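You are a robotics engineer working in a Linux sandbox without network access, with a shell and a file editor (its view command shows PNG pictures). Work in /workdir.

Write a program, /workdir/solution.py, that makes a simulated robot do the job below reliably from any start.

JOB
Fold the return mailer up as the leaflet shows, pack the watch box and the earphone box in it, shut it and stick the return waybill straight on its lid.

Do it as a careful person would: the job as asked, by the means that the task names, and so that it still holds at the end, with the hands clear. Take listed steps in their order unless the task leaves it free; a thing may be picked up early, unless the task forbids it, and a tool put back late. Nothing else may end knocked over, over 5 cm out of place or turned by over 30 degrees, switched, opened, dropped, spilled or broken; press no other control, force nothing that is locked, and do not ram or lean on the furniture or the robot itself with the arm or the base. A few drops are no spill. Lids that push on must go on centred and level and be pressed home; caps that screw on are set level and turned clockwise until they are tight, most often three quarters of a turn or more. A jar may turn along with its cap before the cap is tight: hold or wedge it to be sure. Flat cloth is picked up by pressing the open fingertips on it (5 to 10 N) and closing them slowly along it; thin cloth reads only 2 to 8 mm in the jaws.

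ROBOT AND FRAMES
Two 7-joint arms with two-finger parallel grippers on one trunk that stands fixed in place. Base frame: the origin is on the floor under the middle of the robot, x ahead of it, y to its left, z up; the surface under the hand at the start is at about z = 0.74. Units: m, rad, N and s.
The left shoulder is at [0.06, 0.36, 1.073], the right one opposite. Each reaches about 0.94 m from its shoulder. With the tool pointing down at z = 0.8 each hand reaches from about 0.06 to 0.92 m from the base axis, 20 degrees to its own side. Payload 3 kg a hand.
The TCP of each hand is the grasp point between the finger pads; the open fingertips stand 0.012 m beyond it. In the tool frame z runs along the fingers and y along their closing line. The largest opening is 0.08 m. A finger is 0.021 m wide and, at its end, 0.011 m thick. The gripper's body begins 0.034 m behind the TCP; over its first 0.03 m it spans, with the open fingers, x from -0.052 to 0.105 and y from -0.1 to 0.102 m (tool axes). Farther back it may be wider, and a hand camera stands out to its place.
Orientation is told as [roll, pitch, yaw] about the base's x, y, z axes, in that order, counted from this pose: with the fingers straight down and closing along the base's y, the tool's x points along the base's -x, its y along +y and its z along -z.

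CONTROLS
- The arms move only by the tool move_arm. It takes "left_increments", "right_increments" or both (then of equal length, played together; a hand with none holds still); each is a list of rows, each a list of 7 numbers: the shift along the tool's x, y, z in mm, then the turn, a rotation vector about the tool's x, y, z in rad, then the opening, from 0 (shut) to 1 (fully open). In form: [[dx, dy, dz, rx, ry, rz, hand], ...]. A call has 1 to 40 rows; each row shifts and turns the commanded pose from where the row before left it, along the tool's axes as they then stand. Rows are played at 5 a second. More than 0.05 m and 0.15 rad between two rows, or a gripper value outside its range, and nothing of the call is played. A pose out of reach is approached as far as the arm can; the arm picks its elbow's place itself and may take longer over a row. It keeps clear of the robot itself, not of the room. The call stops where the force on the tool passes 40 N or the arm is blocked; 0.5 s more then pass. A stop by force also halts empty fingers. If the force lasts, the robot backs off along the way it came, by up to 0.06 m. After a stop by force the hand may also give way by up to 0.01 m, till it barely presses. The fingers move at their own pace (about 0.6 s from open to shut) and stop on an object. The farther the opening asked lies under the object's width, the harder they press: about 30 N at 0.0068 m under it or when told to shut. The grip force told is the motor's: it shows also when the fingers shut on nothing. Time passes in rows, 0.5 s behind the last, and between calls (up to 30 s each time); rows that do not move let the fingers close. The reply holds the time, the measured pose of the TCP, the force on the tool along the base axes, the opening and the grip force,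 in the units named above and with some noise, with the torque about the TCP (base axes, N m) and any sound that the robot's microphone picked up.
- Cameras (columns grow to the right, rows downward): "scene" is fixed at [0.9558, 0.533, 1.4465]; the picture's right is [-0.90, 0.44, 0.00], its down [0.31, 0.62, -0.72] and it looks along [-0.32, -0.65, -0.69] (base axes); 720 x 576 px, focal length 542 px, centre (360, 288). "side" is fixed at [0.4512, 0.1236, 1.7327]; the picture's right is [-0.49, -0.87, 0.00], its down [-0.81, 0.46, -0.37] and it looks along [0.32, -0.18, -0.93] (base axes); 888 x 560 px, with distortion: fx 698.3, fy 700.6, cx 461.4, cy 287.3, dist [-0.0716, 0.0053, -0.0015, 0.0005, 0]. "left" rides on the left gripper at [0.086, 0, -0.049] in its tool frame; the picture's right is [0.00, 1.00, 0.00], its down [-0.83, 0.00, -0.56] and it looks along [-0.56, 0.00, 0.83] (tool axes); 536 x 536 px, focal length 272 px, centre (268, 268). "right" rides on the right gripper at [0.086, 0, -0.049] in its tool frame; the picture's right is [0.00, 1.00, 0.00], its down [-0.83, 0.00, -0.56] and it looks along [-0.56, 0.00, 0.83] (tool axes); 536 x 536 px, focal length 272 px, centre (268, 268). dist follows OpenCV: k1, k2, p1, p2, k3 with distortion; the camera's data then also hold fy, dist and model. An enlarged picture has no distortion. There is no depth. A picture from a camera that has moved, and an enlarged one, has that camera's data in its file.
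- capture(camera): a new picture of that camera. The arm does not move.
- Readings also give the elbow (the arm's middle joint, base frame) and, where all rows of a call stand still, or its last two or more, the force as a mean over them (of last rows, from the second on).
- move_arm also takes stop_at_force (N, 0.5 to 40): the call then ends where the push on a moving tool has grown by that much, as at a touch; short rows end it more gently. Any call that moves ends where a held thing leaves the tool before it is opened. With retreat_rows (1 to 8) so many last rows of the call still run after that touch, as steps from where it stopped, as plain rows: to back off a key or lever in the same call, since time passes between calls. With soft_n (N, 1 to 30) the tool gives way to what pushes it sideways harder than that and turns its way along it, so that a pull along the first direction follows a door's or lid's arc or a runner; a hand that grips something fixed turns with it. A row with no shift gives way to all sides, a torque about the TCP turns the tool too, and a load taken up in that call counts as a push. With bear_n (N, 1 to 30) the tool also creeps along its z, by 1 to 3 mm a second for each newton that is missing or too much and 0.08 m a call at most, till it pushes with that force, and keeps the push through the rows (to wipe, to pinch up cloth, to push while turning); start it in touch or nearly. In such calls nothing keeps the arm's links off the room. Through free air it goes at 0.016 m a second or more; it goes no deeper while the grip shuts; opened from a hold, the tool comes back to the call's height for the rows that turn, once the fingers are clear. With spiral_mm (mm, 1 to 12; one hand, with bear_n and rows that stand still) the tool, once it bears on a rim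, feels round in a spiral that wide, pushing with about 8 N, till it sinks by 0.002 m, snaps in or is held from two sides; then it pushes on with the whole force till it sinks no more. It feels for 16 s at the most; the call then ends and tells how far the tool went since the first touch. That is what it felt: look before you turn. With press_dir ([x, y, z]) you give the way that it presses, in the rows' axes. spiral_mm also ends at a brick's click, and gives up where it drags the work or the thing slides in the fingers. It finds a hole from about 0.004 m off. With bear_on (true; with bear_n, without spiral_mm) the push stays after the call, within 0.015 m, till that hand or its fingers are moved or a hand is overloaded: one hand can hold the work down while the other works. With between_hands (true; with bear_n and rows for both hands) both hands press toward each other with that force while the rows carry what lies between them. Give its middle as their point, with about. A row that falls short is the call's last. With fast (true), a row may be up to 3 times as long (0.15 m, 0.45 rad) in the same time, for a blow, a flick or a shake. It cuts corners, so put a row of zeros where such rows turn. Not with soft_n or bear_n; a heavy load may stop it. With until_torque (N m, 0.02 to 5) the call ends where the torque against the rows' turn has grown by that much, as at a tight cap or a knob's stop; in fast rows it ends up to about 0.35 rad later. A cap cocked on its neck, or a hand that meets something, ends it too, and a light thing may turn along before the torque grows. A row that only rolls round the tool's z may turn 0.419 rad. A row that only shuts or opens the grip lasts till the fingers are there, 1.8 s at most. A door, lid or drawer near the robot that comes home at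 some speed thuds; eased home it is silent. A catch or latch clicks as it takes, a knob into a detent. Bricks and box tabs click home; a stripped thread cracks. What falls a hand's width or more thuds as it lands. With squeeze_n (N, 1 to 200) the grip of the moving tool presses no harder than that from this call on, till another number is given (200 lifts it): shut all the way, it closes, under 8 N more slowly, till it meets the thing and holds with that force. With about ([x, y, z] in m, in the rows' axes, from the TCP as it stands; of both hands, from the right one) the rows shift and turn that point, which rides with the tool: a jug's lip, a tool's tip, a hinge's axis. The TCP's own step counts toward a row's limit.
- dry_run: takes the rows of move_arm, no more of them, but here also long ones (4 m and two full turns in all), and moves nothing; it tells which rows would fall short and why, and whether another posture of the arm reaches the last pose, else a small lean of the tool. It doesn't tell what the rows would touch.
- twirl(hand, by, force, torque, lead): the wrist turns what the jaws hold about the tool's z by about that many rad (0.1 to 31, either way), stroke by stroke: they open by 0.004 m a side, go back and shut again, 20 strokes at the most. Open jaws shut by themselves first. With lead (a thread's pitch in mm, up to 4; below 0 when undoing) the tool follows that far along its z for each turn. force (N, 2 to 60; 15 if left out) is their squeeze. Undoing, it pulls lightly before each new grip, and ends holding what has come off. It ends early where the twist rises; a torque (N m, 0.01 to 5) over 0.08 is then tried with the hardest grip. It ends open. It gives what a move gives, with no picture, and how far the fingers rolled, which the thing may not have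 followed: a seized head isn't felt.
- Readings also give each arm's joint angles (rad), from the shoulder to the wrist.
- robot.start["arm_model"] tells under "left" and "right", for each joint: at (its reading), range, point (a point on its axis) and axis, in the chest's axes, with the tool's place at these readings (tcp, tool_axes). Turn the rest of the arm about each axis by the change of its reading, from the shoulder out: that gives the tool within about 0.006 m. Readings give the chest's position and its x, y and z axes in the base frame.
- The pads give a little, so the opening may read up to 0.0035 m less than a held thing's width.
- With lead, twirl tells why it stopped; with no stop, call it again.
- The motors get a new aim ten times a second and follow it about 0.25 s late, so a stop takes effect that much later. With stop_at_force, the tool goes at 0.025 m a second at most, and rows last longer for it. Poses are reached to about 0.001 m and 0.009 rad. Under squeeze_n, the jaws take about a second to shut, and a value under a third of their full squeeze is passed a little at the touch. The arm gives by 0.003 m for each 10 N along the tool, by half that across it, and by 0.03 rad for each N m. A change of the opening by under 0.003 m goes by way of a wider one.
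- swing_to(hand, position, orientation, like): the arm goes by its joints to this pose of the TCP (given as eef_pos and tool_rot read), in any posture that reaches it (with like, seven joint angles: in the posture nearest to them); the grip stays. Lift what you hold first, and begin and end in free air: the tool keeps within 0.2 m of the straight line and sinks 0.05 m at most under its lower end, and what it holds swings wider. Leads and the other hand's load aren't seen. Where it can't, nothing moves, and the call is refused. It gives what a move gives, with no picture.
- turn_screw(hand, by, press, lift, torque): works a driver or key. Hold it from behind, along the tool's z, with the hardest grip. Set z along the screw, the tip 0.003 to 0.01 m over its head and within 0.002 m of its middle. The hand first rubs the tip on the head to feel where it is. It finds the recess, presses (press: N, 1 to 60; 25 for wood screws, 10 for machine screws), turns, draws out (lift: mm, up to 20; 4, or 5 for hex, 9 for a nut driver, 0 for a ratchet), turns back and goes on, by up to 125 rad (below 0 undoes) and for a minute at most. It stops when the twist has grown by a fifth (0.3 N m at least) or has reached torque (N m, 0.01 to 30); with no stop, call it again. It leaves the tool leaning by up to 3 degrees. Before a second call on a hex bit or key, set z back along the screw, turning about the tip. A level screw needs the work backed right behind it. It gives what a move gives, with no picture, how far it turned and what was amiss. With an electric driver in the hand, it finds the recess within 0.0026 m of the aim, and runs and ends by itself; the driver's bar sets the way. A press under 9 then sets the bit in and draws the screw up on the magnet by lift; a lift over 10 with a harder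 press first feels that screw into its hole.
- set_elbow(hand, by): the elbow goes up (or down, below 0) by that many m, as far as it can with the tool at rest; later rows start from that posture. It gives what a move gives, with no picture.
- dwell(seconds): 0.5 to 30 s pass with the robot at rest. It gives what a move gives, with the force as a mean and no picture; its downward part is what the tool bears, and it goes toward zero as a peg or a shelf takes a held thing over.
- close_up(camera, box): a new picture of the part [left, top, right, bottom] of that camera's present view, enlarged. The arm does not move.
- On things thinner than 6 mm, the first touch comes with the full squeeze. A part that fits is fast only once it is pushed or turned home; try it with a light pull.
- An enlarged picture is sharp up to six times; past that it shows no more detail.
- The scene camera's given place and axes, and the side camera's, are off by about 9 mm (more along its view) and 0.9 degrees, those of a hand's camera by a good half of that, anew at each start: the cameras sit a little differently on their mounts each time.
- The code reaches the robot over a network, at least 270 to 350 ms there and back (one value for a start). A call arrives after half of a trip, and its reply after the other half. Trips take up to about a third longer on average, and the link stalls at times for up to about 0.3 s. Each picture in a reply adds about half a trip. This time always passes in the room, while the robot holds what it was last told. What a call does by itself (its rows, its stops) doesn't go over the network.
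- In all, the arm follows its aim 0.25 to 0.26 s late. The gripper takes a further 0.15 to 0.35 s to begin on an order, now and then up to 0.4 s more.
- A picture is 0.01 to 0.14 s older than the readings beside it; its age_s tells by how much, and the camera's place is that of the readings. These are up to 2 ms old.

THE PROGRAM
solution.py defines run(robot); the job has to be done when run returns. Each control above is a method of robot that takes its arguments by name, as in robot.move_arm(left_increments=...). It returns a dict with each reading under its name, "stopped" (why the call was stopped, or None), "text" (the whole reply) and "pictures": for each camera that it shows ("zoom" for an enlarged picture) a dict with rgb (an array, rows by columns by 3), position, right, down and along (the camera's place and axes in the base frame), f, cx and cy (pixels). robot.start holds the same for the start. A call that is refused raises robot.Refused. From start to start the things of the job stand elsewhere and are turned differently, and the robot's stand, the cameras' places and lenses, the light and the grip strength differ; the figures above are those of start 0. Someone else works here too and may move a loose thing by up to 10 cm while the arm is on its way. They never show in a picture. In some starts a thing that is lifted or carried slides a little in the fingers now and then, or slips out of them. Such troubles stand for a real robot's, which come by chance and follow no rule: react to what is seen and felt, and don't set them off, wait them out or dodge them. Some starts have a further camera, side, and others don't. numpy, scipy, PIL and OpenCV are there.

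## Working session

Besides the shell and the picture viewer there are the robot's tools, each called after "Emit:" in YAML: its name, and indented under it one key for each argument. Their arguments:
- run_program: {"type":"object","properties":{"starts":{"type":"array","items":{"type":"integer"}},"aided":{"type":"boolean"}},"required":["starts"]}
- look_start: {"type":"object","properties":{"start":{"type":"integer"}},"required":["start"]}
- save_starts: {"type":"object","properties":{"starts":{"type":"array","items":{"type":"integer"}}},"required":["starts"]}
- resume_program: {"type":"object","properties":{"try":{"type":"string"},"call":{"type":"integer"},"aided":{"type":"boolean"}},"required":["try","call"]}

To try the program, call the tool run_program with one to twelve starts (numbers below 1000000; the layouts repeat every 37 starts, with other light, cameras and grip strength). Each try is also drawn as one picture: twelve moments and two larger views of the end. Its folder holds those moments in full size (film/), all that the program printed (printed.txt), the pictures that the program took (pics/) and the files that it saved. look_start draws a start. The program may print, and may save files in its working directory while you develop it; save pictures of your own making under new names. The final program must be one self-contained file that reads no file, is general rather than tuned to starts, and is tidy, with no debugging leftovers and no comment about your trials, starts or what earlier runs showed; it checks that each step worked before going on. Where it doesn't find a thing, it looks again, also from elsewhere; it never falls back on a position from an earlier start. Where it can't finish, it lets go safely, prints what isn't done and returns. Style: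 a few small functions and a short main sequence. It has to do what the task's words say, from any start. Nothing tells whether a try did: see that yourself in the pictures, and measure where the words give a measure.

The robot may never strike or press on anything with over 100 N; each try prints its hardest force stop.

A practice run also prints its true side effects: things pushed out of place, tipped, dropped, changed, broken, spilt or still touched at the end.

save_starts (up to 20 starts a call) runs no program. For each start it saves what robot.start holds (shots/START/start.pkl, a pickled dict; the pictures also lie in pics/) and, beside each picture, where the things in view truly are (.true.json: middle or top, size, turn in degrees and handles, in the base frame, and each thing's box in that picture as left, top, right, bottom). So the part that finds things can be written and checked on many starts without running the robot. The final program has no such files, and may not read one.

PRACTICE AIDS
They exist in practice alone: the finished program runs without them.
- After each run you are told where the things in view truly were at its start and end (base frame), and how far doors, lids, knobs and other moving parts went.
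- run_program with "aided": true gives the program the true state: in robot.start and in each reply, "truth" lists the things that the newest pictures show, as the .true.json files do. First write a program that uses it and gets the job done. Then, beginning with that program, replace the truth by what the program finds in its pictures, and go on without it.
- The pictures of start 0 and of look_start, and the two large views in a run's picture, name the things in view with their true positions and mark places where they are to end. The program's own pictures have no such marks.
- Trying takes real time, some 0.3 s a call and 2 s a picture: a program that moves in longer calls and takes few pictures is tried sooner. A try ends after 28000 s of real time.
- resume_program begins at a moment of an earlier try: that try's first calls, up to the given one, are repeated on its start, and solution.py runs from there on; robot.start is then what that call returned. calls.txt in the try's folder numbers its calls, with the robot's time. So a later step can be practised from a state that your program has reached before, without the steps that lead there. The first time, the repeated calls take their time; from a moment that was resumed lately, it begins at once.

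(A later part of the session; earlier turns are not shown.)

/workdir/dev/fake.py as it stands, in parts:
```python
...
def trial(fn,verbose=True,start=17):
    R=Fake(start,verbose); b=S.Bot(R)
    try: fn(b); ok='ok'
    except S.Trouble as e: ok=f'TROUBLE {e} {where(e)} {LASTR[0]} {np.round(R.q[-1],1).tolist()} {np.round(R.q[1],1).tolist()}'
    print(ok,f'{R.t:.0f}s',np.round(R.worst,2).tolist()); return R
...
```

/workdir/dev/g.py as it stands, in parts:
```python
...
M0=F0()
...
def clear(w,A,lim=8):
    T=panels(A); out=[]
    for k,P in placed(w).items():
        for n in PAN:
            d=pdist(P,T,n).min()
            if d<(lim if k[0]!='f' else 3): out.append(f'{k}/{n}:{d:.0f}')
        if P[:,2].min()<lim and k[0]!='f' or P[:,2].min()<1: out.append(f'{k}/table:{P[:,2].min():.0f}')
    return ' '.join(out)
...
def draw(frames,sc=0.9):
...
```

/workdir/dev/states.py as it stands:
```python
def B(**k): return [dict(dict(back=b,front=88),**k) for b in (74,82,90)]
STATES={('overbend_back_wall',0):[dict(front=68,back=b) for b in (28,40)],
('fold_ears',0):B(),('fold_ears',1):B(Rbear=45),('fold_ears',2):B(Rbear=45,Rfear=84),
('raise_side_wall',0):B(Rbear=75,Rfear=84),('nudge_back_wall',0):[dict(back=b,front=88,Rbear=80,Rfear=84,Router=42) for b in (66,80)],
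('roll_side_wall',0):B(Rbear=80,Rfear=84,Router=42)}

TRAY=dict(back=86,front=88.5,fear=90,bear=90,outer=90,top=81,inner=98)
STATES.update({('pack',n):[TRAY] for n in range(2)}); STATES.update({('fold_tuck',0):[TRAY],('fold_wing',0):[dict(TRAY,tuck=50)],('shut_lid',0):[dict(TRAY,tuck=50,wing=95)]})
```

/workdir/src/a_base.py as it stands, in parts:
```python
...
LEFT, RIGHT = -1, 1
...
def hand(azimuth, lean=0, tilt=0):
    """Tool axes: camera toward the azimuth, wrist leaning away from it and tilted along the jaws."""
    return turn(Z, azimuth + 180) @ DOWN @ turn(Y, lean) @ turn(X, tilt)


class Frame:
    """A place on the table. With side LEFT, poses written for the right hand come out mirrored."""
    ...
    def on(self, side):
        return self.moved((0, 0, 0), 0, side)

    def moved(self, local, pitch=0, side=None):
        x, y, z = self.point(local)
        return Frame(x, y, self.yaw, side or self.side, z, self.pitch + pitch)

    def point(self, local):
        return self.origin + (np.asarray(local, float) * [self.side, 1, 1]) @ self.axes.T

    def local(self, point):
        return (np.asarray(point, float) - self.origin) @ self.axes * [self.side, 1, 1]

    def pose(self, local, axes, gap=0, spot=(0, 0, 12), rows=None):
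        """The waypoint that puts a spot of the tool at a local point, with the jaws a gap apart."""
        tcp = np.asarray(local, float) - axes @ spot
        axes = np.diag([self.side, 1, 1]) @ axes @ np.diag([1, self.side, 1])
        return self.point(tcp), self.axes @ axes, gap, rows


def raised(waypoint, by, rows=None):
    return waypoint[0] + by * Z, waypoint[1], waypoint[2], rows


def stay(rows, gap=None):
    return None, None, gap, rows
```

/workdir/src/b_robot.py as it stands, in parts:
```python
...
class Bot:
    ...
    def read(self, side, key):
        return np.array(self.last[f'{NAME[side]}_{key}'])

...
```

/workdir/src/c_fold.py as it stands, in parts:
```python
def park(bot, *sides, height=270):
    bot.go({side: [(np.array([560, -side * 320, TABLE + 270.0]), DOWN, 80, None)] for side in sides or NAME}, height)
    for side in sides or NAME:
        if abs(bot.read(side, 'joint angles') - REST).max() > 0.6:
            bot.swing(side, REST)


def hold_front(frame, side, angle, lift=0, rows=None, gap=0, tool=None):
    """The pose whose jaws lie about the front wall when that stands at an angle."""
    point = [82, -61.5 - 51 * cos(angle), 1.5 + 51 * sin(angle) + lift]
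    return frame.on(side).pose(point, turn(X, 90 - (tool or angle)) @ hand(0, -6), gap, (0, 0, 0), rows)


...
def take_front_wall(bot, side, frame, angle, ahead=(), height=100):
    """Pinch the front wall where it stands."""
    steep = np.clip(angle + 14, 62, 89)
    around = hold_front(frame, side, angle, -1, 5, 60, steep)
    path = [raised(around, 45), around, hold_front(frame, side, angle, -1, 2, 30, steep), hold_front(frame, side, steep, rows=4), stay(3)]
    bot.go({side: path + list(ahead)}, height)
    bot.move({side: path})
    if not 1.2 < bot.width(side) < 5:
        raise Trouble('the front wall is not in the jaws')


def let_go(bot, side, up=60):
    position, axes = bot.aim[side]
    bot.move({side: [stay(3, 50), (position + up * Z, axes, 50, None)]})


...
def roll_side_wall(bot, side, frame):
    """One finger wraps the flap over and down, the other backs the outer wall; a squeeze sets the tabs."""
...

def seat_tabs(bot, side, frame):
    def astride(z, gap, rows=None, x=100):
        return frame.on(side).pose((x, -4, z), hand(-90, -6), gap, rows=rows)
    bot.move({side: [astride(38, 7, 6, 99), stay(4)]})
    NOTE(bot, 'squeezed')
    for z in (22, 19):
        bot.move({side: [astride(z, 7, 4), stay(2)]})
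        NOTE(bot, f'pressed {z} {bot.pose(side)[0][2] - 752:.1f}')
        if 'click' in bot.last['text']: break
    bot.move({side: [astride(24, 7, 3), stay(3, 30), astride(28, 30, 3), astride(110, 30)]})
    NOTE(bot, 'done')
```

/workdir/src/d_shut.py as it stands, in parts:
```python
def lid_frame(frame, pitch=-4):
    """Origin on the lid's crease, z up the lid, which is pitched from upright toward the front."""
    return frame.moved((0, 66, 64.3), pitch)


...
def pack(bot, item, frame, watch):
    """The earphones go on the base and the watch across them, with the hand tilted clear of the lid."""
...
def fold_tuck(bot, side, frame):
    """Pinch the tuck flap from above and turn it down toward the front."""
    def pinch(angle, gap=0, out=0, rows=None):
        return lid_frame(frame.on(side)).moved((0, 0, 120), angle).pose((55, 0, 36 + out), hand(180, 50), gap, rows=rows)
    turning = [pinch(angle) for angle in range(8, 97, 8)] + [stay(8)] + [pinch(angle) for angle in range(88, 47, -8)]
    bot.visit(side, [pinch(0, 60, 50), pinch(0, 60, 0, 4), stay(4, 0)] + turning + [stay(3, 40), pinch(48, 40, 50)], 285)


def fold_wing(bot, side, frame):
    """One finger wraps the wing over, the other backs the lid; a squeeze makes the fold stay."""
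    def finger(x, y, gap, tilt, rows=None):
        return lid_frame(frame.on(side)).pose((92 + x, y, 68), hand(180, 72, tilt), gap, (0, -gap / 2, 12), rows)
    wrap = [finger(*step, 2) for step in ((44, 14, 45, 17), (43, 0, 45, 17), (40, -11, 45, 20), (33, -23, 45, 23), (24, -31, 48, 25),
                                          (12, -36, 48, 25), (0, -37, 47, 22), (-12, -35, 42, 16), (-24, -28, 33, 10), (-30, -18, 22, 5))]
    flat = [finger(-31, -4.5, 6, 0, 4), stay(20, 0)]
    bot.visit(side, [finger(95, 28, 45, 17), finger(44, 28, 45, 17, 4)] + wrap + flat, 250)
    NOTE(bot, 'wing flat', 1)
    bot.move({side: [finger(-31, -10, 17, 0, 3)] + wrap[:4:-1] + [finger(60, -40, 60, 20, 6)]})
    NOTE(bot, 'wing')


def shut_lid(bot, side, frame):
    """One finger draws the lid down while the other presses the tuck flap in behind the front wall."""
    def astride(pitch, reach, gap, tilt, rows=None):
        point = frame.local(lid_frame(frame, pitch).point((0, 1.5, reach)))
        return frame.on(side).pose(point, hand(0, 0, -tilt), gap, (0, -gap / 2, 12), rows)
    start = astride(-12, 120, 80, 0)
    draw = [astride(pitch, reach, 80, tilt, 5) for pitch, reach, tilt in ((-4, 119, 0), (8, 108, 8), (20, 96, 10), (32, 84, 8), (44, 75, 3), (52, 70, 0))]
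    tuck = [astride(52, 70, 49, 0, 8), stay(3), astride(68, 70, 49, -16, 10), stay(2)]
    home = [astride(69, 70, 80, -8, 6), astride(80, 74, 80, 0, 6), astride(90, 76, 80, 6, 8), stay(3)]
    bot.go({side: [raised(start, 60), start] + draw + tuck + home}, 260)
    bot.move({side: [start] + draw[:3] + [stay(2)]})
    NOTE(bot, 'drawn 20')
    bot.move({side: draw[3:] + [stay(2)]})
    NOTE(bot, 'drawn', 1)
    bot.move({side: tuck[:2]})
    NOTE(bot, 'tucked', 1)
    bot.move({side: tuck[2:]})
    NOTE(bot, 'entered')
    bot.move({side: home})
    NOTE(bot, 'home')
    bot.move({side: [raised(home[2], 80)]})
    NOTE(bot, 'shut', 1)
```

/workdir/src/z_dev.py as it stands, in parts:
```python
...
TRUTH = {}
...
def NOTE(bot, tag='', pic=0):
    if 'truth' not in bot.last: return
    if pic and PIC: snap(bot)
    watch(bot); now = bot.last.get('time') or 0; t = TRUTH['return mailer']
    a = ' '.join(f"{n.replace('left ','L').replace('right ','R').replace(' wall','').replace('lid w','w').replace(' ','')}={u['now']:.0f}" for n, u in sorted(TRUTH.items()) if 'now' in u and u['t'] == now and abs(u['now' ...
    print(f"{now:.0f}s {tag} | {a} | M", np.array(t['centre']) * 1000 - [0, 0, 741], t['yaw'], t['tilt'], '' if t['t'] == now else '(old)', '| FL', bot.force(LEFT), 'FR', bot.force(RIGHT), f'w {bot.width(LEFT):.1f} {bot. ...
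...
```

View /tmp/m.png

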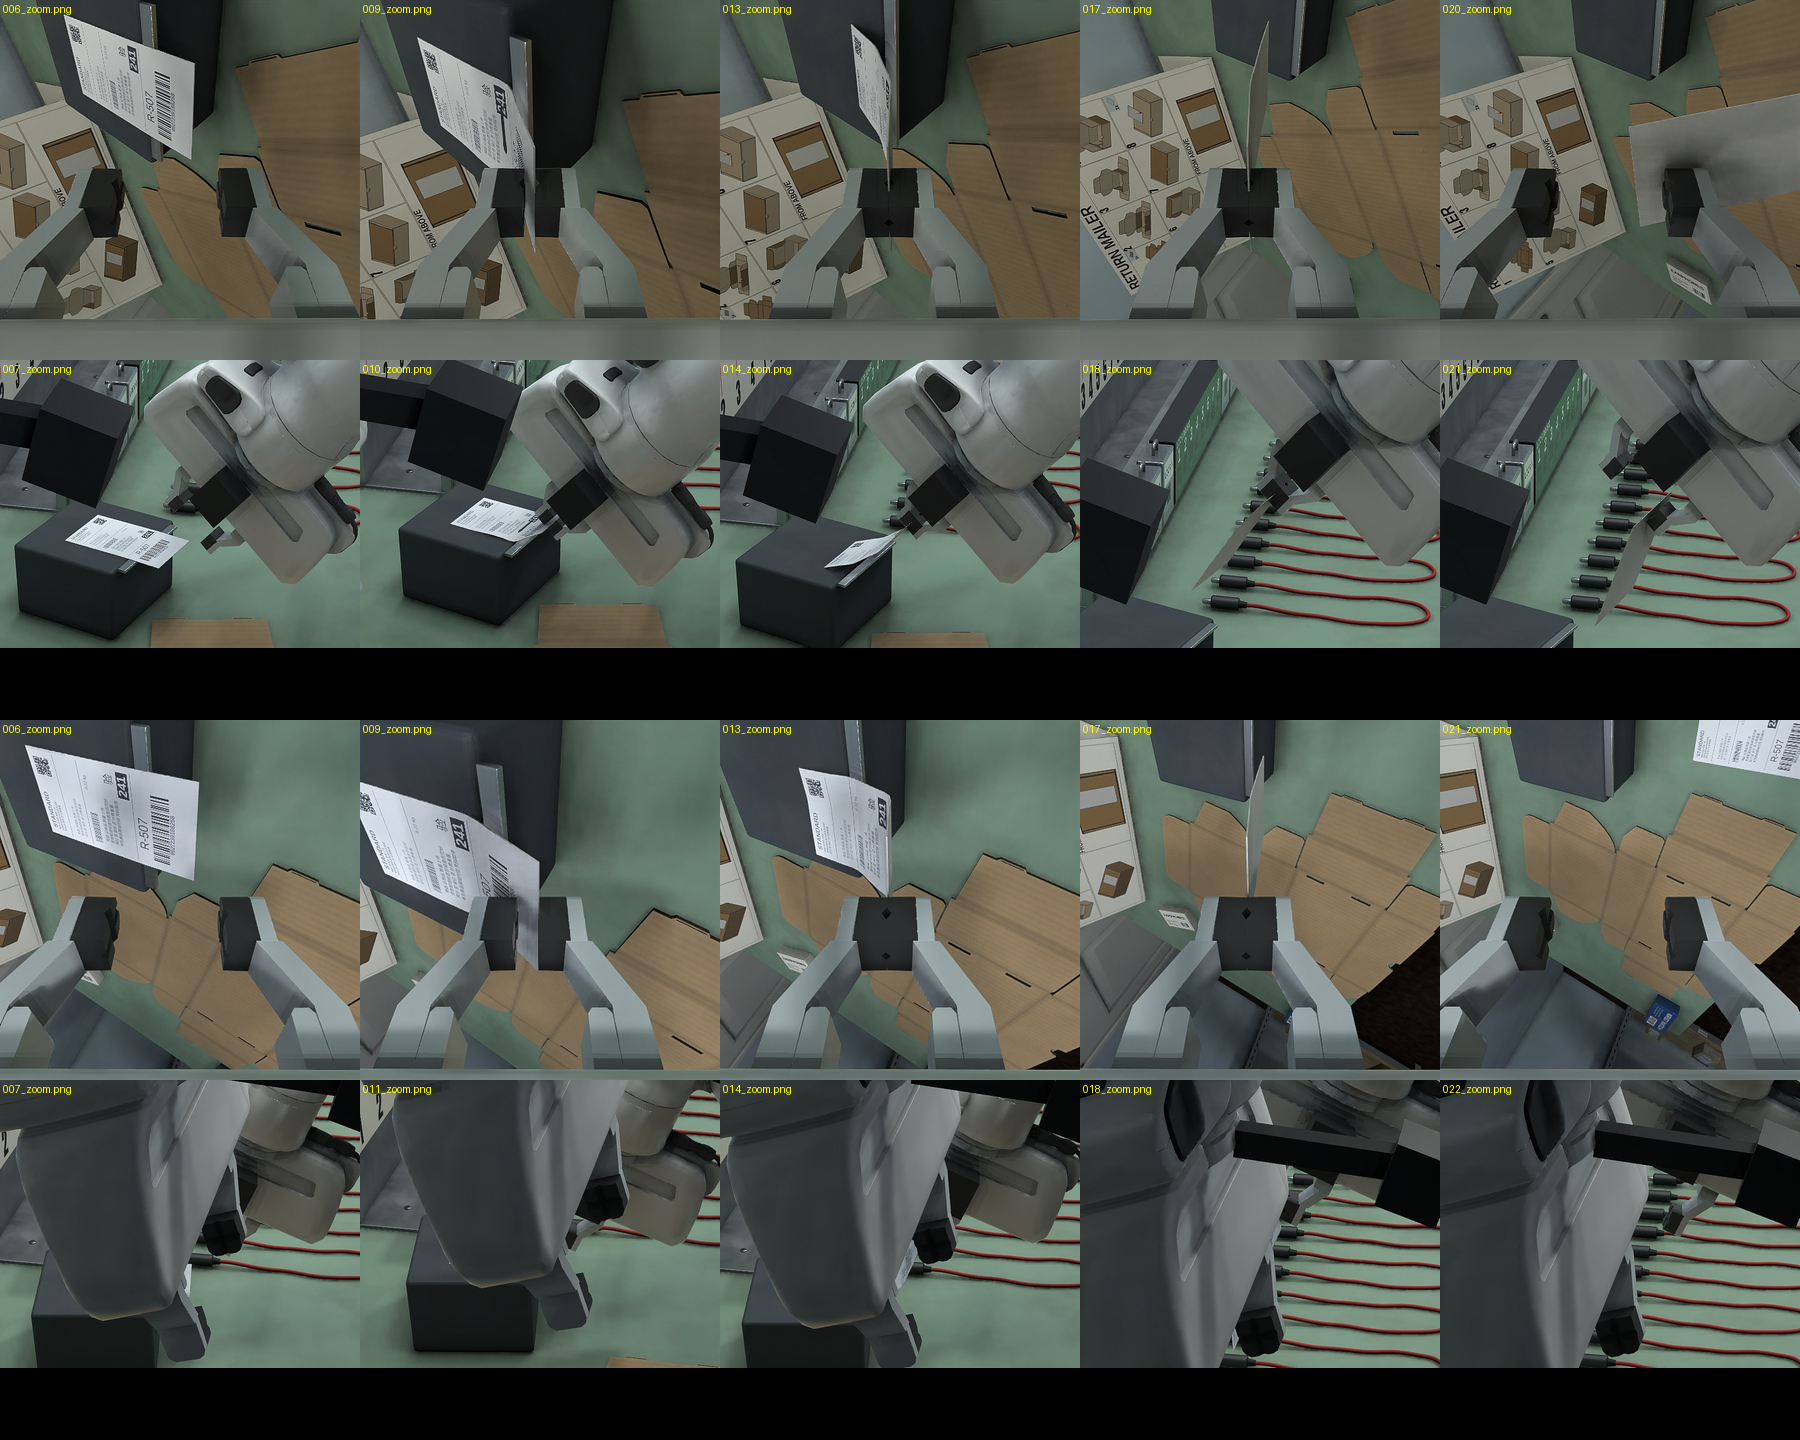

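```bash
cd /workdir; python3 - <<'E'
import re
s=open('src/d_shut.py').read()
i=s.index('def shut_lid')
s=s[:i]+'''def shut_lid(bot, side, frame):
    """With a finger on the lid and one on the tuck flap, bend the flap in and lead it down behind the front wall."""
    def tips(pitch, bend, back, front):
        lid = lid_frame(frame.moved((0, -min(pitch / 3, 5), 0)), pitch)
        return frame.local(lid.point((0, 1.5, 120 - back))), frame.local(lid.moved((0, 0, 120), bend).point((0, 1.5, front)))

    def astride(pitch, bend, back, front=32, slack=0, rows=None):
        behind, ahead = tips(pitch, bend, back, front)
        _, y, z = behind - ahead
        return frame.on(side).pose((behind + ahead) / 2, hand(0, 0, np.degrees(np.arctan2(z, y))), np.hypot(y, z) + slack, rows=rows)

    def push(pitch, tilt, rows):
        return frame.on(side).pose(tips(pitch, 90, 42, 0)[0], hand(0, 0, tilt), 80, (0, -40, 12), rows)
    catch = [astride(-16, 47, 14, 36, 28), astride(3, 47, 14, 36, 20, 6)]
    bend = [astride(*step, rows=4) for step in ((5, 47, 14, 36), (6, 65, 21, 35), (7, 85, 30, 34), (8, 102, 38, 33), (10, 114, 42))]
    lead = [astride(pitch, 114, 42, rows=2) for pitch in range(15, 71, 5)]
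    home = [push(70, 0, 8), push(80, 0, 5), push(90, 0, 8), push(94, 0, 4), stay(4)]
    bot.go({side: [raised(catch[0], 50)] + catch + bend + lead + home}, 280)
    bot.move({side: catch + bend[:1] + [stay(2)]})
    NOTE(bot, 'caught', 1)
    bot.move({side: bend[1:] + [stay(2)]})
    NOTE(bot, 'bent')
    bot.move({side: lead[:9] + [stay(2)]})
    NOTE(bot, 'led 55', 1)
    bot.move({side: lead[9:] + [stay(2)]})
    NOTE(bot, 'entered')
    bot.move({side: home[:2] + [stay(2)]})
    NOTE(bot, '80')
    bot.move({side: home[2:]})
    NOTE(bot, 'home')
    bot.move({side: [raised(home[2], 15, 5), raised(home[2], 100)]})
    NOTE(bot, 'shut', 1)
'''
open('src/d_shut.py','w').write(s)
s=open('src/c_fold.py').read()
s=s.replace('''    path = [raised(around, 45), around, hold_front''','''    over = raised(around, 45)
    path = [(over[0] - 45 * frame.axes[:, 1], *over[1:]), over, around, hold_front''')
s=s.replace('''def let_go(bot, side, up=60):
    position, axes = bot.aim[side]
    bot.move({side: [stay(3, 50), (position + up * Z, axes, 50, None)]})''','''def let_go(bot, side):
    position = bot.aim[side][0]
    bot.move({side: [stay(3, 50), (position + 35 * Z, None, None, None), (position + 60 * Z - 45 * X, None, None, None)]})''')
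i=s.index('def seat_tabs')
s=s[:i]+'''def seat_tabs(bot, side, frame):
    def astride(z, gap, rows=None, x=100):
        return frame.on(side).pose((x, -4, z), hand(-90, -6), gap, rows=rows)
    clicks = 0
    for gap, z in ((7, 22), (7, 19), (4, 20), (8.5, 20)):
        bot.move({side: [astride(38, gap, 6, 99), stay(4)]})
        NOTE(bot, 'squeezed')
        bot.move({side: [astride(z, gap, 5), stay(3)]})
        NOTE(bot, f'pressed {z} {bot.pose(side)[0][2] - 752:.1f}')
        clicks += bot.last['text'].count('click')
        if clicks >= 2:
            break
    bot.move({side: [astride(24, gap, 3), stay(3, 30), astride(28, 30, 3), astride(110, 30)]})
    NOTE(bot, 'done')
'''
open('src/c_fold.py','w').write(s)
E
cat > src/m.py <<'E'
def main(bot):
    T = true_frame if 'truth' in bot.last else None
    P = Frame(510, -50, -90); V = Frame(510, 80, -90)
    if not T: park(bot); take_front_wall(bot, LEFT, V, 88)
    roll_side_wall(bot, RIGHT, V); park(bot, RIGHT)
    bot.move({LEFT: [hold_front(V, LEFT, 89, 2), hold_front(P, LEFT, 89, 2), hold_front(P, LEFT, 89)]}, step=20); let_go(bot, LEFT); NOTE(bot, 'at P')
    F = lambda: T(bot) if T else P
    def item(n, d):
        t = TRUTH.get(n); return Frame(t['centre'][0] * 1000, t['centre'][1] * 1000, t['yaw']) if t else Frame(*d)
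    pack(bot, item('earphone box', (758, 171, -119)), P, False); pack(bot, item('watch box', (570, 255, -16)), P, True)
    for side in (RIGHT, LEFT):
        take_front_wall(bot, -side, F().on(-side).moved((-42, 0, 0)), 88, height=150); NOTE(bot, 'held')
        Q = F()
        if side == RIGHT: fold_tuck(bot, side, Q); NOTE(bot, 'tuck')
        fold_wing(bot, side, Q); let_go(bot, -side); park(bot); NOTE(bot, 'parked')
    shut_lid(bot, LEFT, F()); park(bot); NOTE(bot, 'end', 1)
E
sed -i "s/NOTE(bot, 'wing flat', 1)/NOTE(bot, 'wing flat')/" src/d_shut.py
./mk; python3 dev/chk.py 1; cat > /tmp/t.py <<'E'
exec(open('/workdir/dev/g.py').read())
exec(open('/workdir/dev/states.py').read())
class B:
    last={}
    def go(s,p,h): s.path=p[RIGHT]
    def move(s,*a,**k): pass
b=B(); shut_lid(b,RIGHT,M0)
P=b.path
st=[(0,47)]*3+[(5,47),(6,65),(7,85),(8,102),(10,114)]+[(p,114) for p in range(15,71,5)]+[(70,100),(80,94),(90,90)]
fr=[]
for w,(p,t) in zip(P,st):
    A=dict(TRAY,back=86+min(p/3,5),lid=p+4-min(p/3,5),tuck=t,wing=102); print(p,t,round(w[2]),np.degrees(np.arcsin(w[1][1,2])).round(),clear(w,A)); fr.append(([w],A))
draw([fr[i] for i in (2,7,19,21)])
E
python3 /tmp/t.py
```

```text
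  swing right roll_side_wall:482 [-0.2, 0.2, 0.5, 2.5, 0.9, 0.3, -0.5]
  swing right roll_side_wall:482 [-0.4, 0.3, 0.8, 2.6, 0.7, 0.2, -0.3]
  swing right roll_side_wall:482 [-0.6, 0.4, 1.0, 2.6, 0.3, 0.2, -0.1]
35s roll_side_wall:487>seat_tabs:497 room (0.82, 'r4') clear 44 ['block', 'body'] fast 0.01 [0.3, 0.3, 0.1, 2.6, 0.3, 0.2, -1.4] [0.8, 0.6, -0.1, 2.2, -0.0, 0.3, 0.7]
38s roll_side_wall:487>seat_tabs:502 room (0.79, 'r4') clear 44 ['block', 'body'] fast 0.1 [0.3, 0.3, 0.1, 2.6, 0.3, 0.2, -1.4] [0.8, 0.3, -0.2, 2.2, -0.0, 0.5, 0.7]
88s pack:524 room (0.19, 'l7') clear 349 ['linkC', 'linkB'] fast 0.49 [0.9, 0.2, -0.7, 2.6, -1.9, -0.0, -2.6] [0.6, -0.1, -0.5, 2.3, -0.0, 0.9, 0.1]
120s fold_tuck:536 room (0.29, 'r5') clear 35 ['neck', 'cam'] fast 0.26 [1.1, 0.5, -0.3, 2.3, 0.6, 0.3, -1.2] [0.7, -0.1, -0.3, 2.5, 2.0, 0.6, -0.2]
  swing left park:305 [-0.0, -0.1, 0.1, 2.3, 0.0, 0.9, 0.1]
  swing right park:305 [-0.0, -0.1, 0.1, 2.3, 0.0, 0.9, 0.1]
  swing left shut_lid:569 [-0.4, -0.1, 0.5, 2.3, 0.0, 0.9, 0.0]
  swing left shut_lid:569 [-0.8, -0.1, 0.8, 2.3, 0.1, 0.9, 0.0]
  swing left shut_lid:569 [-1.1, -0.2, 1.2, 2.3, 0.2, 0.9, -0.1]
  swing left shut_lid:569 [-1.3, -0.3, 1.4, 2.3, 0.4, 0.9, -0.2]
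TROUBLE the arms cannot make this move shut_lid:569 [87.51, -20.38, 167.23] [-1.3, -0.3, 1.4, 2.3, 0.4, 0.9, -0.2] [-0.1, -0.1, 0.2, 2.3, 0.0, 0.9, 0.1] 197s [0.19, 35.49]
0 47 76 -72.0 
0 47 76 -72.0 
0 47 68 -53.0 f+/tuck:0 f-/lid:0
5 47 48 -51.0 f+/tuck:0 f-/lid:0
6 65 49 -43.0 f+/tuck:0 f-/lid:0
7 85 49 -37.0 f+/tuck:0 f-/lid:0
8 102 47 -36.0 f+/tuck:0 f-/lid:0
10 114 44 -34.0 f+/tuck:0 f-/lid:0
15 114 44 -29.0 f+/tuck:0 f-/lid:1
20 114 44 -24.0 f+/tuck:0 f-/lid:1
25 114 44 -19.0 f+/tuck:0 f-/lid:1
30 114 44 -14.0 f+/tuck:0 f-/lid:0
35 114 44 -9.0 f+/tuck:0 f-/lid:0
40 114 44 -4.0 f+/tuck:0 f-/lid:0
45 114 44 1.0 f+/tuck:0 f-/lid:0
50 114 44 6.0 f+/tuck:0 f-/lid:0
55 114 44 11.0 f+/tuck:0 f-/lid:0
60 114 44 16.0 f+/tuck:0 f-/lid:0
65 114 44 21.0 f+/tuck:0 f-/lid:0
70 114 44 26.0 f+/tuck:0 f-/lid:0
70 100 80 0.0 f-/lid:0
80 94 80 0.0 f-/lid:0
90 90 80 0.0 f-/lid:0
```

View /tmp/m.png

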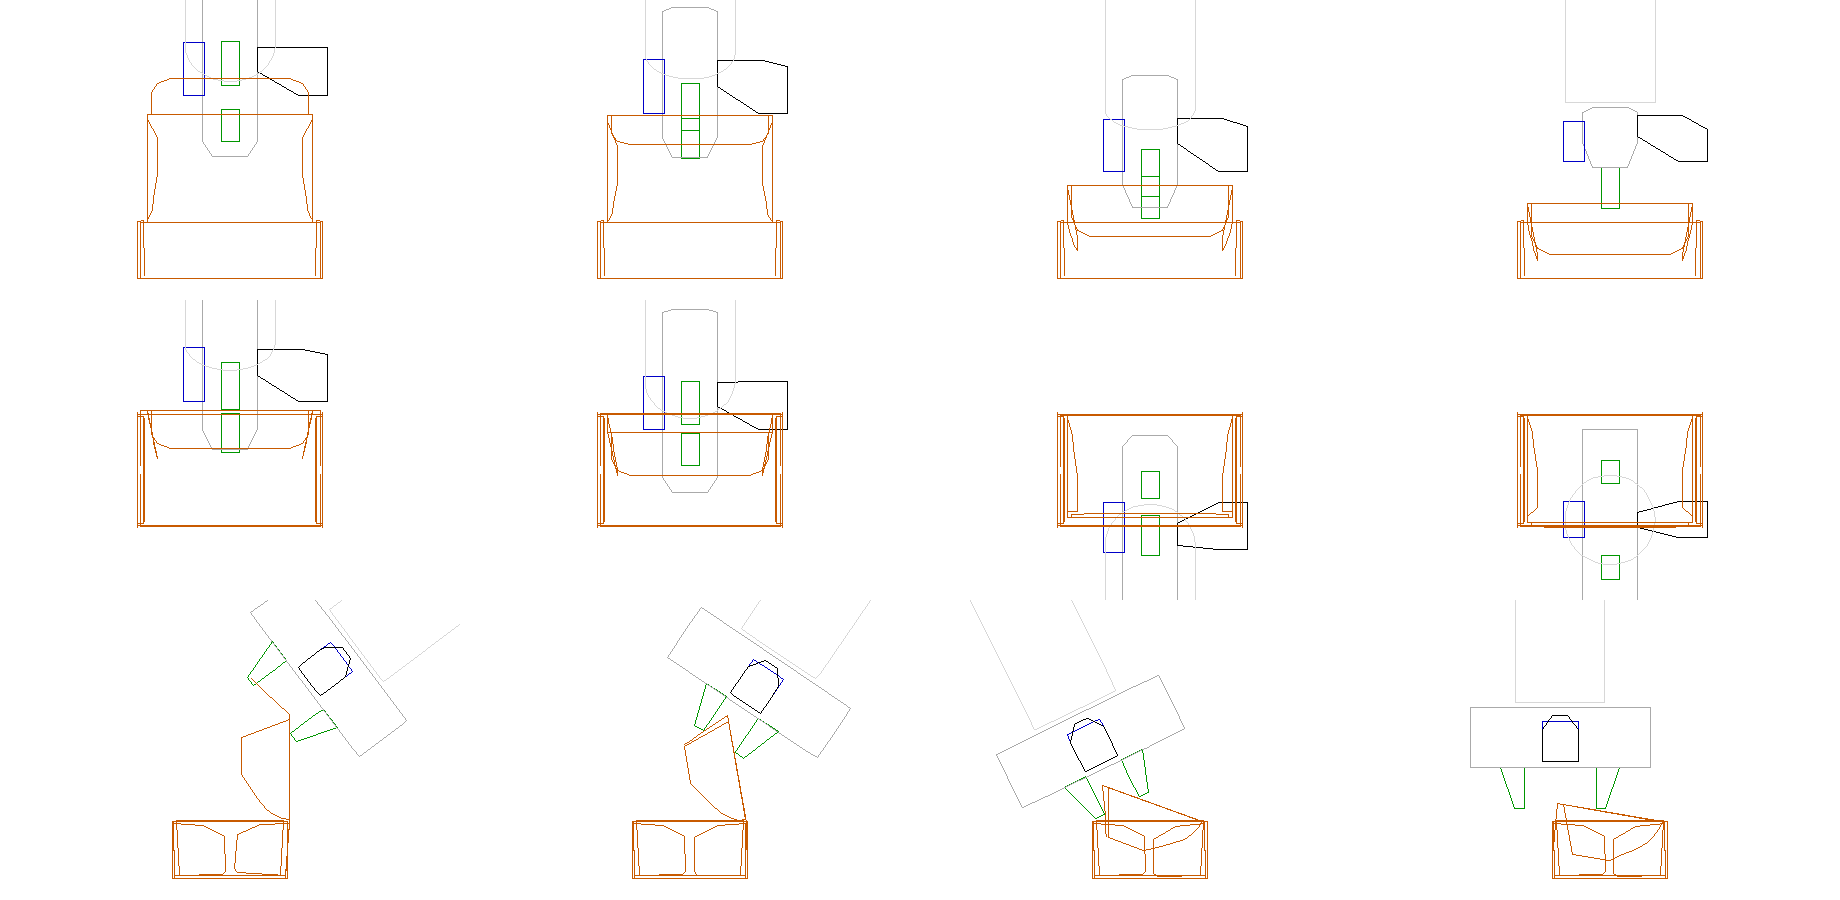

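```bash
cd /workdir; python3 - <<'E'
s=open('src/d_shut.py').read()
s=s.replace("catch = [astride(-16, 47, 14, 36, 28), astride(3, 47, 14, 36, 20, 6)]","""catch = astride(5, 47, 14, 36, 20, 6)
    catch = [(catch[0] - 55 * catch[1][:, 2], *catch[1:]), catch]""")
s=s.replace("range(15, 71, 5)]","range(14, 70, 5)]")
open('src/d_shut.py','w').write(s)
E
./mk; cat > /tmp/t.py <<'E'
import sys; sys.path.insert(0,'/workdir/dev')
from fake import *
from solution import *
for x in (470,510,550):
  for y in (-180,-100,-50,0,50):
    for side in (LEFT,RIGHT):
        print(x,y,side,end=' '); trial(lambda b:(park(b),shut_lid(b,side,Frame(x,y,-90))),0)
E
python3 /tmp/t.py
```

```text
470 -180 -1 TROUBLE the arms cannot make this move shut_lid:570 [73.85, -16.96, 30.09] [-1.3, -0.2, 1.3, 2.3, 0.3, 0.9, -0.1] [0.1, -0.1, 0.0, 2.3, 0.0, 0.9, 0.1] 12s [0.73, 239.4]
470 -180 1 ok 33s [0.26, 239.4]
470 -100 -1 TROUBLE the arms cannot make this move shut_lid:570 [32.33, -6.58, 81.78] [-1.3, -0.2, 1.3, 2.3, 0.3, 0.9, -0.1] [0.1, -0.1, 0.0, 2.3, 0.0, 0.9, 0.1] 12s [0.73, 239.4]
470 -100 1 ok 33s [0.4, 231.79]
470 -50 -1 TROUBLE the arms cannot make this move shut_lid:570 [8.63, -0.66, 121.46] [0.1, -0.1, 0.0, 2.3, 0.0, 0.9, 0.1] [0.1, -0.1, 0.0, 2.3, 0.0, 0.9, 0.1] 2s [0.73, 239.4]
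470 -50 1 ok 33s [0.5, 194.43]
470 0 -1 ok 33s [0.61, 155.9]
470 0 1 ok 33s [0.61, 155.79]
470 50 -1 ok 33s [0.5, 194.54]
470 50 1 TROUBLE the arms cannot make this move shut_lid:570 [8.58, -0.65, 121.53] [0.1, -0.1, 0.0, 2.3, 0.0, 0.9, 0.1] [0.1, -0.1, 0.0, 2.3, 0.0, 0.9, 0.1] 2s [0.73, 239.4]
510 -180 -1 TROUBLE the arms cannot make this move shut_lid:570 [100.57, -23.64, 47.97] [-1.3, -0.2, 1.3, 2.3, 0.3, 0.9, -0.1] [0.1, -0.1, 0.0, 2.3, 0.0, 0.9, 0.1] 12s [0.73, 239.4]
510 -180 1 ok 35s [0.3, 239.4]
510 -100 -1 TROUBLE the arms cannot make this move shut_lid:570 [64.61, -14.65, 109.17] [0.4, -0.1, -0.3, 2.3, -0.0, 0.9, 0.1] [0.1, -0.1, 0.0, 2.3, 0.0, 0.9, 0.1] 5s [0.73, 239.4]
510 -100 1 ok 33s [0.49, 234.23]
510 -50 -1 TROUBLE the arms cannot make this move shut_lid:570 [42.25, -9.06, 146.74] [0.4, -0.1, -0.3, 2.3, -0.0, 0.9, 0.1] [0.1, -0.1, 0.0, 2.3, 0.0, 0.9, 0.1] 5s [0.73, 239.4]
510 -50 1 ok 33s [0.36, 197.46]
510 0 -1 TROUBLE the arms cannot make this move shut_lid:570 [23.61, -4.4, 180.17] [-0.6, -0.1, 0.7, 2.3, 0.1, 0.9, 0.0] [0.1, -0.1, 0.0, 2.3, 0.0, 0.9, 0.1] 7s [0.73, 239.4]
510 0 1 TROUBLE the arms cannot make this move shut_lid:570 [23.65, -4.41, 180.17] [0.1, -0.1, 0.0, 2.3, 0.0, 0.9, 0.1] [-0.6, -0.1, 0.7, 2.3, 0.1, 0.9, 0.0] 7s [0.73, 239.4]
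510 50 -1 ok 33s [0.36, 197.55]
510 50 1 TROUBLE the arms cannot make this move shut_lid:570 [42.29, -9.07, 147.01] [0.1, -0.1, 0.0, 2.3, 0.0, 0.9, 0.1] [0.4, -0.1, -0.4, 2.3, -0.0, 0.9, 0.1] 5s [0.73, 239.4]
550 -180 -1 TROUBLE the arms cannot make this move shut_lid:570 [134.06, -32.02, 97.07] [0.8, -0.1, -0.7, 2.3, -0.1, 0.9, 0.1] [0.1, -0.1, 0.0, 2.3, 0.0, 0.9, 0.1] 7s [0.73, 239.4]
550 -180 1 ok 33s [0.31, 239.4]
550 -100 -1 TROUBLE the arms cannot make this move shut_lid:570 [92.81, -21.7, 118.12] [-1.3, -0.2, 1.3, 2.3, 0.3, 0.9, -0.1] [0.1, -0.1, 0.0, 2.3, 0.0, 0.9, 0.1] 12s [0.73, 239.4]
550 -100 1 TROUBLE the arms cannot make this move shut_lid:570 [24.74, -4.68, 288.08] [0.1, -0.1, 0.0, 2.3, 0.0, 0.9, 0.1] [0.1, -0.1, 0.0, 2.3, 0.0, 0.9, 0.1] 2s [0.73, 239.4]
550 -50 -1 TROUBLE the arms cannot make this move shut_lid:570 [72.84, -16.71, 155.47] [-1.3, -0.2, 1.3, 2.3, 0.3, 0.9, -0.1] [0.1, -0.1, 0.0, 2.3, 0.0, 0.9, 0.1] 12s [0.73, 239.4]
550 -50 1 TROUBLE the arms cannot make this move shut_lid:570 [37.94, -7.99, 249.38] [0.1, -0.1, 0.0, 2.3, 0.0, 0.9, 0.1] [0.4, -0.1, -0.4, 2.3, -0.0, 0.9, 0.1] 5s [0.73, 239.4]
550 0 -1 TROUBLE the arms cannot make this move shut_lid:570 [54.39, -12.1, 195.84] [-1.3, -0.2, 1.3, 2.3, 0.3, 0.9, -0.1] [0.1, -0.1, 0.0, 2.3, 0.0, 0.9, 0.1] 12s [0.73, 239.4]
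550 0 1 TROUBLE the arms cannot make this move shut_lid:570 [54.66, -12.16, 196.39] [0.1, -0.1, 0.0, 2.3, 0.0, 0.9, 0.1] [-1.0, -0.1, 1.0, 2.3, 0.1, 0.9, -0.0] 10s [0.73, 239.4]
550 50 -1 TROUBLE the arms cannot make this move shut_lid:570 [37.92, -7.98, 249.3] [0.4, -0.1, -0.3, 2.3, -0.0, 0.9, 0.1] [0.1, -0.1, 0.0, 2.3, 0.0, 0.9, 0.1] 5s [0.73, 239.4]
550 50 1 TROUBLE the arms cannot make this move shut_lid:570 [72.88, -16.72, 155.59] [0.1, -0.1, 0.0, 2.3, 0.0, 0.9, 0.1] [-1.3, -0.2, 1.3, 2.3, 0.3, 0.9, -0.1] 12s [0.73, 239.4]
```

```bash
cd /workdir; python3 - <<'E'
s=open('src/d_shut.py').read()
s=s.replace("catch = astride(5, 47, 14, 36, 20, 6)","catch = astride(8, 50, 12, 36, 20, 8)")
s=s.replace("((5, 47, 14, 36), (6, 65, 21, 35), (7, 85, 30, 34), (8, 102, 38, 33), (10, 114, 42))","((8, 50, 12, 36), (8, 66, 20, 35), (9, 85, 30, 34), (9, 102, 38, 33), (10, 114, 42))")
s=s.replace("bot.go({side: [raised(catch[0], 50)] + catch + bend + lead + home}, 280)","bot.go({side: catch + bend + lead + home}, 245)")
open('src/d_shut.py','w').write(s)
s=open('src/m.py').read()
s=s.replace("shut_lid(bot, LEFT","shut_lid(bot, RIGHT").replace("P = Frame(510, -50, -90)","P = Frame(510, -70, -90)")
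open('src/m.py','w').write(s)
E
./mk; sed -i 's/for side in (LEFT,RIGHT)/for side in (RIGHT,)/' /tmp/t.py; python3 /tmp/t.py | cut -c1-90; python3 dev/chk.py 1
```

```text
470 -180 1 ok 35s [0.26, 239.4]
470 -100 1 ok 35s [0.4, 232.44]
470 -50 1 ok 35s [0.5, 195.08]
470 0 1 ok 35s [0.61, 156.69]
470 50 1 ok 35s [0.73, 119.07]
510 -180 1 ok 37s [0.31, 239.4]
510 -100 1 ok 35s [0.49, 234.98]
510 -50 1 ok 35s [0.59, 198.27]
510 0 1 ok 35s [0.69, 160.65]
510 50 1 TROUBLE the arms cannot make this move shut_lid:570 [9.55, -0.89, 133.53] [0.1, -
550 -180 1 ok 35s [0.39, 239.4]
550 -100 1 ok 35s [0.58, 238.21]
550 -50 1 ok 35s [0.36, 201.81]
550 0 1 TROUBLE the arms cannot make this move shut_lid:570 [22.64, -4.16, 197.53] [0.1, -
550 50 1 TROUBLE the arms cannot make this move shut_lid:570 [42.57, -9.14, 160.2] [0.1, -
  swing right roll_side_wall:482 [-0.2, 0.2, 0.5, 2.5, 0.9, 0.3, -0.5]
  swing right roll_side_wall:482 [-0.4, 0.3, 0.8, 2.6, 0.7, 0.2, -0.3]
  swing right roll_side_wall:482 [-0.6, 0.4, 1.0, 2.6, 0.3, 0.2, -0.1]
35s roll_side_wall:487>seat_tabs:497 room (0.82, 'r4') clear 44 ['block', 'body'] fast 0.01 [0.3, 0.3, 0.1, 2.6, 0.3, 0.2, -1.4] [0.8, 0.6, -0.1, 2.2, -0.0, 0.3, 0.7]
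38s roll_side_wall:487>seat_tabs:502 room (0.79, 'r4') clear 44 ['block', 'body'] fast 0.1 [0.3, 0.3, 0.1, 2.6, 0.3, 0.2, -1.4] [0.8, 0.3, -0.2, 2.2, -0.0, 0.5, 0.7]
88s pack:524 room (0.2, 'l7') clear 346 ['linkC', 'linkB'] fast 0.46 [1.0, 0.2, -0.8, 2.6, -1.8, -0.0, -2.7] [0.6, -0.1, -0.5, 2.3, -0.0, 0.9, 0.1]
120s fold_tuck:536 room (0.34, 'r5') clear 35 ['neck', 'cam'] fast 0.25 [1.1, 0.5, -0.3, 2.2, 0.6, 0.4, -1.2] [0.6, -0.1, -0.3, 2.6, 2.0, 0.6, -0.2]
  swing left park:305 [-0.0, -0.1, 0.1, 2.3, 0.0, 0.9, 0.1]
  swing right park:305 [-0.0, -0.1, 0.1, 2.3, 0.0, 0.9, 0.1]
ok 224s [0.19, 35.49]
```

```bash
cd /workdir; sed -i 's/moved((-42, 0, 0)), 88/moved((-42 * (side == LEFT), 0, 0)), 88/' src/m.py; ./mk; python3 dev/chk.py 1 | tail -4; sed -n 100,111p runs/046_start17/calls.txt
```

```text
88s pack:524 room (0.2, 'l7') clear 346 ['linkC', 'linkB'] fast 0.46 [1.0, 0.2, -0.8, 2.6, -1.8, -0.0, -2.7] [0.6, -0.1, -0.5, 2.3, -0.0, 0.9, 0.1]
  swing left park:305 [-0.0, -0.1, 0.1, 2.3, 0.0, 0.9, 0.1]
  swing right park:305 [-0.0, -0.1, 0.1, 2.3, 0.0, 0.9, 0.1]
ok 224s [0.19, 43.88]
100 335.4 s move_arm
101 338.8 s move_arm
102 340.8 s move_arm
103 344.8 s move_arm
104 350.1 s move_arm
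105 354.9 s move_arm
106 361.1 s move_arm
107 365.8 s move_arm
108 369.4 s move_arm
109 372.0 s move_arm
110 375.5 s move_arm
111 377.9 s move_arm
```

Emit:
resume_program:
  try: "046_start17"
  call: 104
  aided: true

```text
start 17: the program ran to its end; ended at 572 s after 50 calls; force stops 1, the hardest at 48 N; side effects: return box front is still touched; return box lid is still touched; return box flap is still touched; picture: runs/051_start17/film.png
truly, at the start (base frame, m): return mailer middle [0.496, -0.049, 0.741], turned -85.0 degrees; watch box middle [0.57, 0.255, 0.749], turned -16.0 degrees; return mailer inside top [0.5, -0.049, 0.743], turned -85.0 degrees; earphone box middle [0.752, 0.164, 0.749], turned -120.0 degrees; return waybill middle [0.515, -0.358, 0.815], turned -88.0 degrees; return mailer left back ear middle [0.576, 0.086, 0.741], turned to 0.0 degrees (shut 90.0, open 0.0); return mailer left lid wing middle [0.67, 0.083, 0.741], turned to 0.0 degrees (shut 90.0, open 0.0); return mailer left inner wall middle [0.477, 0.154, 0.741], turned to 0.0 degrees (shut 90.0, open 0.0); return mailer left wall top middle [0.48, 0.12, 0.741], turned to 0.0 degrees (shut 90.0, open 0.0); return mailer left outer wall middle [0.484, 0.086, 0.741], turned to 0.0 degrees (shut 90.0, open 0.0); label feeder middle [0.547, -0.357, 0.777], turned -88.0 degrees; return mailer right inner wall middle [0.514, -0.252, 0.741], turned to 0.0 degrees (shut 90.0, open 0.0); return mailer right wall top middle [0.511, -0.218, 0.741], turned to 0.0 degrees (shut 90.0, open 0.0); return mailer lid middle [0.68, -0.032, 0.741], turned to -0.0 degrees (shut 90.0, open 0.0); return mailer right outer wall middle [0.508, -0.183, 0.741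], turned to 0.0 degrees (shut 90.0, open 0.0); return mailer back wall middle [0.589, -0.04, 0.741], turned to -0.0 degrees (shut 90.0, open 0.0)
truly, at the end (base frame, m): return mailer middle [0.427, -0.074, 0.788], turned -89.0 degrees; watch box middle [0.472, -0.071, 0.779], turned -89.0 degrees; return mailer inside top [0.431, -0.074, 0.786], turned -89.0 degrees; earphone box middle [0.446, -0.073, 0.781], turned -179.0 degrees; return waybill middle [0.513, -0.392, 0.815], turned -77.0 degrees; return mailer tuck flap middle [0.477, -0.073, 0.882], turned to 115.2 degrees (shut 90.0, open 0.0); return mailer lid middle [0.508, -0.073, 0.838], turned to 61.0 degrees (shut 90.0, open 0.0); return mailer front wall middle [0.413, -0.074, 0.855], turned to 91.2 degrees (shut 90.0, open 0.0); return mailer left lid wing middle [0.484, 0.013, 0.836], turned to 103.0 degrees (shut 90.0, open 0.0); return mailer right lid wing middle [0.486, -0.166, 0.836], turned to 88.3 degrees (shut 90.0, open 0.0); return mailer left wall top middle [0.475, 0.027, 0.829], turned to 81.1 degrees (shut 90.0, open 0.0); return mailer right wall top middle [0.478, -0.174, 0.829], turned to 81.2 degrees (shut 90.0, open 0.0); return mailer back wall middle [0.492, -0.073, 0.76], turned to 87.4 degrees (shut 90.0, open 0.0); return mailer left inner wall middle [0.451, 0.023, 0.809], turned to 98.1 degrees (shut 90.0, open 0.0); return mailer right front ear middle [0.43, -0.174, 0.833], turned to 89.6 degrees (shut 90.0, open 0.0); return mailer right inner wall middle [0.454, -0.17, 0.809], turned to 98.1 degrees (shut 90.0, open 0.0)
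truly, parts that move: return mailer left back ear turns from 90 (shut) to 0 (open) degrees: 0 at the start, 0 to 89.5 on the way, 89.5 at the end; return mailer left lid wing turns from 90 (shut) to 0 (open) degrees: 0 at the start, -0.8 to 172 on the way, 103 at the end; return mailer left inner wall turns from 90 (shut) to 0 (open) degrees: 0 at the start, 0 to 98.1 on the way, 98.1 at the end; return mailer left wall top turns from 90 (shut) to 0 (open) degrees: 0 at the start, 0 to 81.3 on the way, 81.1 at the end; return mailer left outer wall turns from 90 (shut) to 0 (open) degrees: 0 at the start, 0 to 89.6 on the way, 89.6 at the end; return mailer right inner wall turns from 90 (shut) to 0 (open) degrees: 0 at the start, 0 to 110.9 on the way, 98.1 at the end; return mailer right wall top turns from 90 (shut) to 0 (open) degrees: 0 at the start, 0 to 94.4 on the way, 81.2 at the end; return mailer lid turns from 90 (shut) to 0 (open) degrees: -0 at the start, -5.3 to 63.5 on the way, 61 at the end
.8] w 2.5 40.5 
487s wing flat | back=88 front=89 Linner=98 Louter=90 Lwalltop=81 lid=-3 Rbackear=90 Rinner=98 Rwing=172 Rwalltop=81 tuckflap=47 | M [508. -69.   1.] -89.0 0  | FL [ 0.9  1.  -0.1] FR [-0.8 -0.4  2.7] w 2.5 7.3 
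492s wing | back=88 front=89 Linner=98 Louter=90 Lwalltop=81 Rbackear=90 Rfrontear=90 Rinner=98 Rwing=103 Router=90 Rwalltop=81 | M [507. -69.   1.] -89.0 0  | FL [0.6 0.1 0.2] FR [ 0.4 -1.2  0.1] w 2.5 62.8 
501s parked | Rbackear=90 Rfrontear=90 Rinner=98 Rwing=103 Router=90 Rwalltop=81 tuckflap=47 | M [507. -69.   0.] -89.0 0  | FL [ 0.9 -0.1  0.1] FR [0.9 0.6 0.4] w 79.9 79.8 
510s held | back=88 front=88 Linner=98 Louter=90 Lwalltop=81 Rbackear=90 Rfrontear=90 Rinner=98 Rwing=90 Router=90 Rwalltop=81 | M [505. -74.   1.] -89.0 0  | FL [ 0.2 -0.1 -0.3] FR [-0.   0.5  0.6] w 79.9 2.6 
532s wing flat | front=89 Linner=98 Lwing=172 Lwalltop=81 lid=-3 Rbackear=90 Rfrontear=90 Rinner=98 Router=90 Rwalltop=81 tuckflap=47 | M [506. -75.   1.] -90.0 0  | FL [-1.   1.4 -0. ] FR [ 1.2 -2.3  0.4] w 6.8 2.6 
537s wing | back=88 front=89 Linner=98 Lwing=103 Louter=90 Lwalltop=81 Rbackear=90 Rfrontear=90 Rinner=98 Router=90 Rwalltop=81 | M [505. -74.   1.] -89.0 0  | FL [-0.7  0.8 -0.6] FR [-0.2 -0.8  0.1] w 59.7 2.6 
546s parked | Lwing=103 Rbackear=90 Rfrontear=90 Rinner=98 Rwing=87 Router=90 Rwalltop=81 tuckflap=47 | M [505. -74.   0.] -89.0 0  | FL [0.3 0.2 0.4] FR [-0.1  0.7 -0.3] w 79.8 79.9 
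558s caught | back=89 front=89 Linner=98 Lwing=103 Lwalltop=81 lid=3 Rbackear=90 Rinner=98 Rwing=87 Rwalltop=81 tuckflap=49 | M [505. -74.   0.] -89.0 0  | FL [-0.2  0.   0.1] FR [ 3.2 -0.5 12.3] w 79.8 66.7 
564s bent | back=91 front=89 Linner=98 Lwing=103 Lwalltop=81 lid=-5 Rbackear=90 Rinner=98 Rwing=87 Rwalltop=81 tuckflap=112 | M [420. -75.  34.] -89.0 30  | FL [ 0.  0. -0.] FR [-0.1 -0.3  0.1] w 79.8 53.8 
569s led 55 | back=86 front=91 Lfrontear=90 Linner=98 Lwing=103 Lwalltop=81 lid=64 Rfrontear=90 Rwing=88 Rwalltop=81 tuckflap=115 | M [425. -75.  48.] -89.0 52  | FL [ 0.1  0.2 -0. ] FR [-8.1 -8.2 36.4] w 79.8 52.8 
TROUBLE stopped in row 2 (right hand): the force on the tool passed its limit at 48 N (the readings are from after the stop); the commanded pose is now the measured one ['main:644', 'shut_lid:577', 'wrapped:615', 'move:229']
572s  | back=87 front=91 Linner=98 Lwing=103 Lwalltop=81 lid=61 Rfrontear=90 Rinner=98 Rwing=88 Rwalltop=81 tuckflap=115 | M [427. -74.  47.] -89.0 50  | FL [-0.5  0.1  0. ] FR [ 1.1 -0.3  5.6] w 79.8 52.8
```

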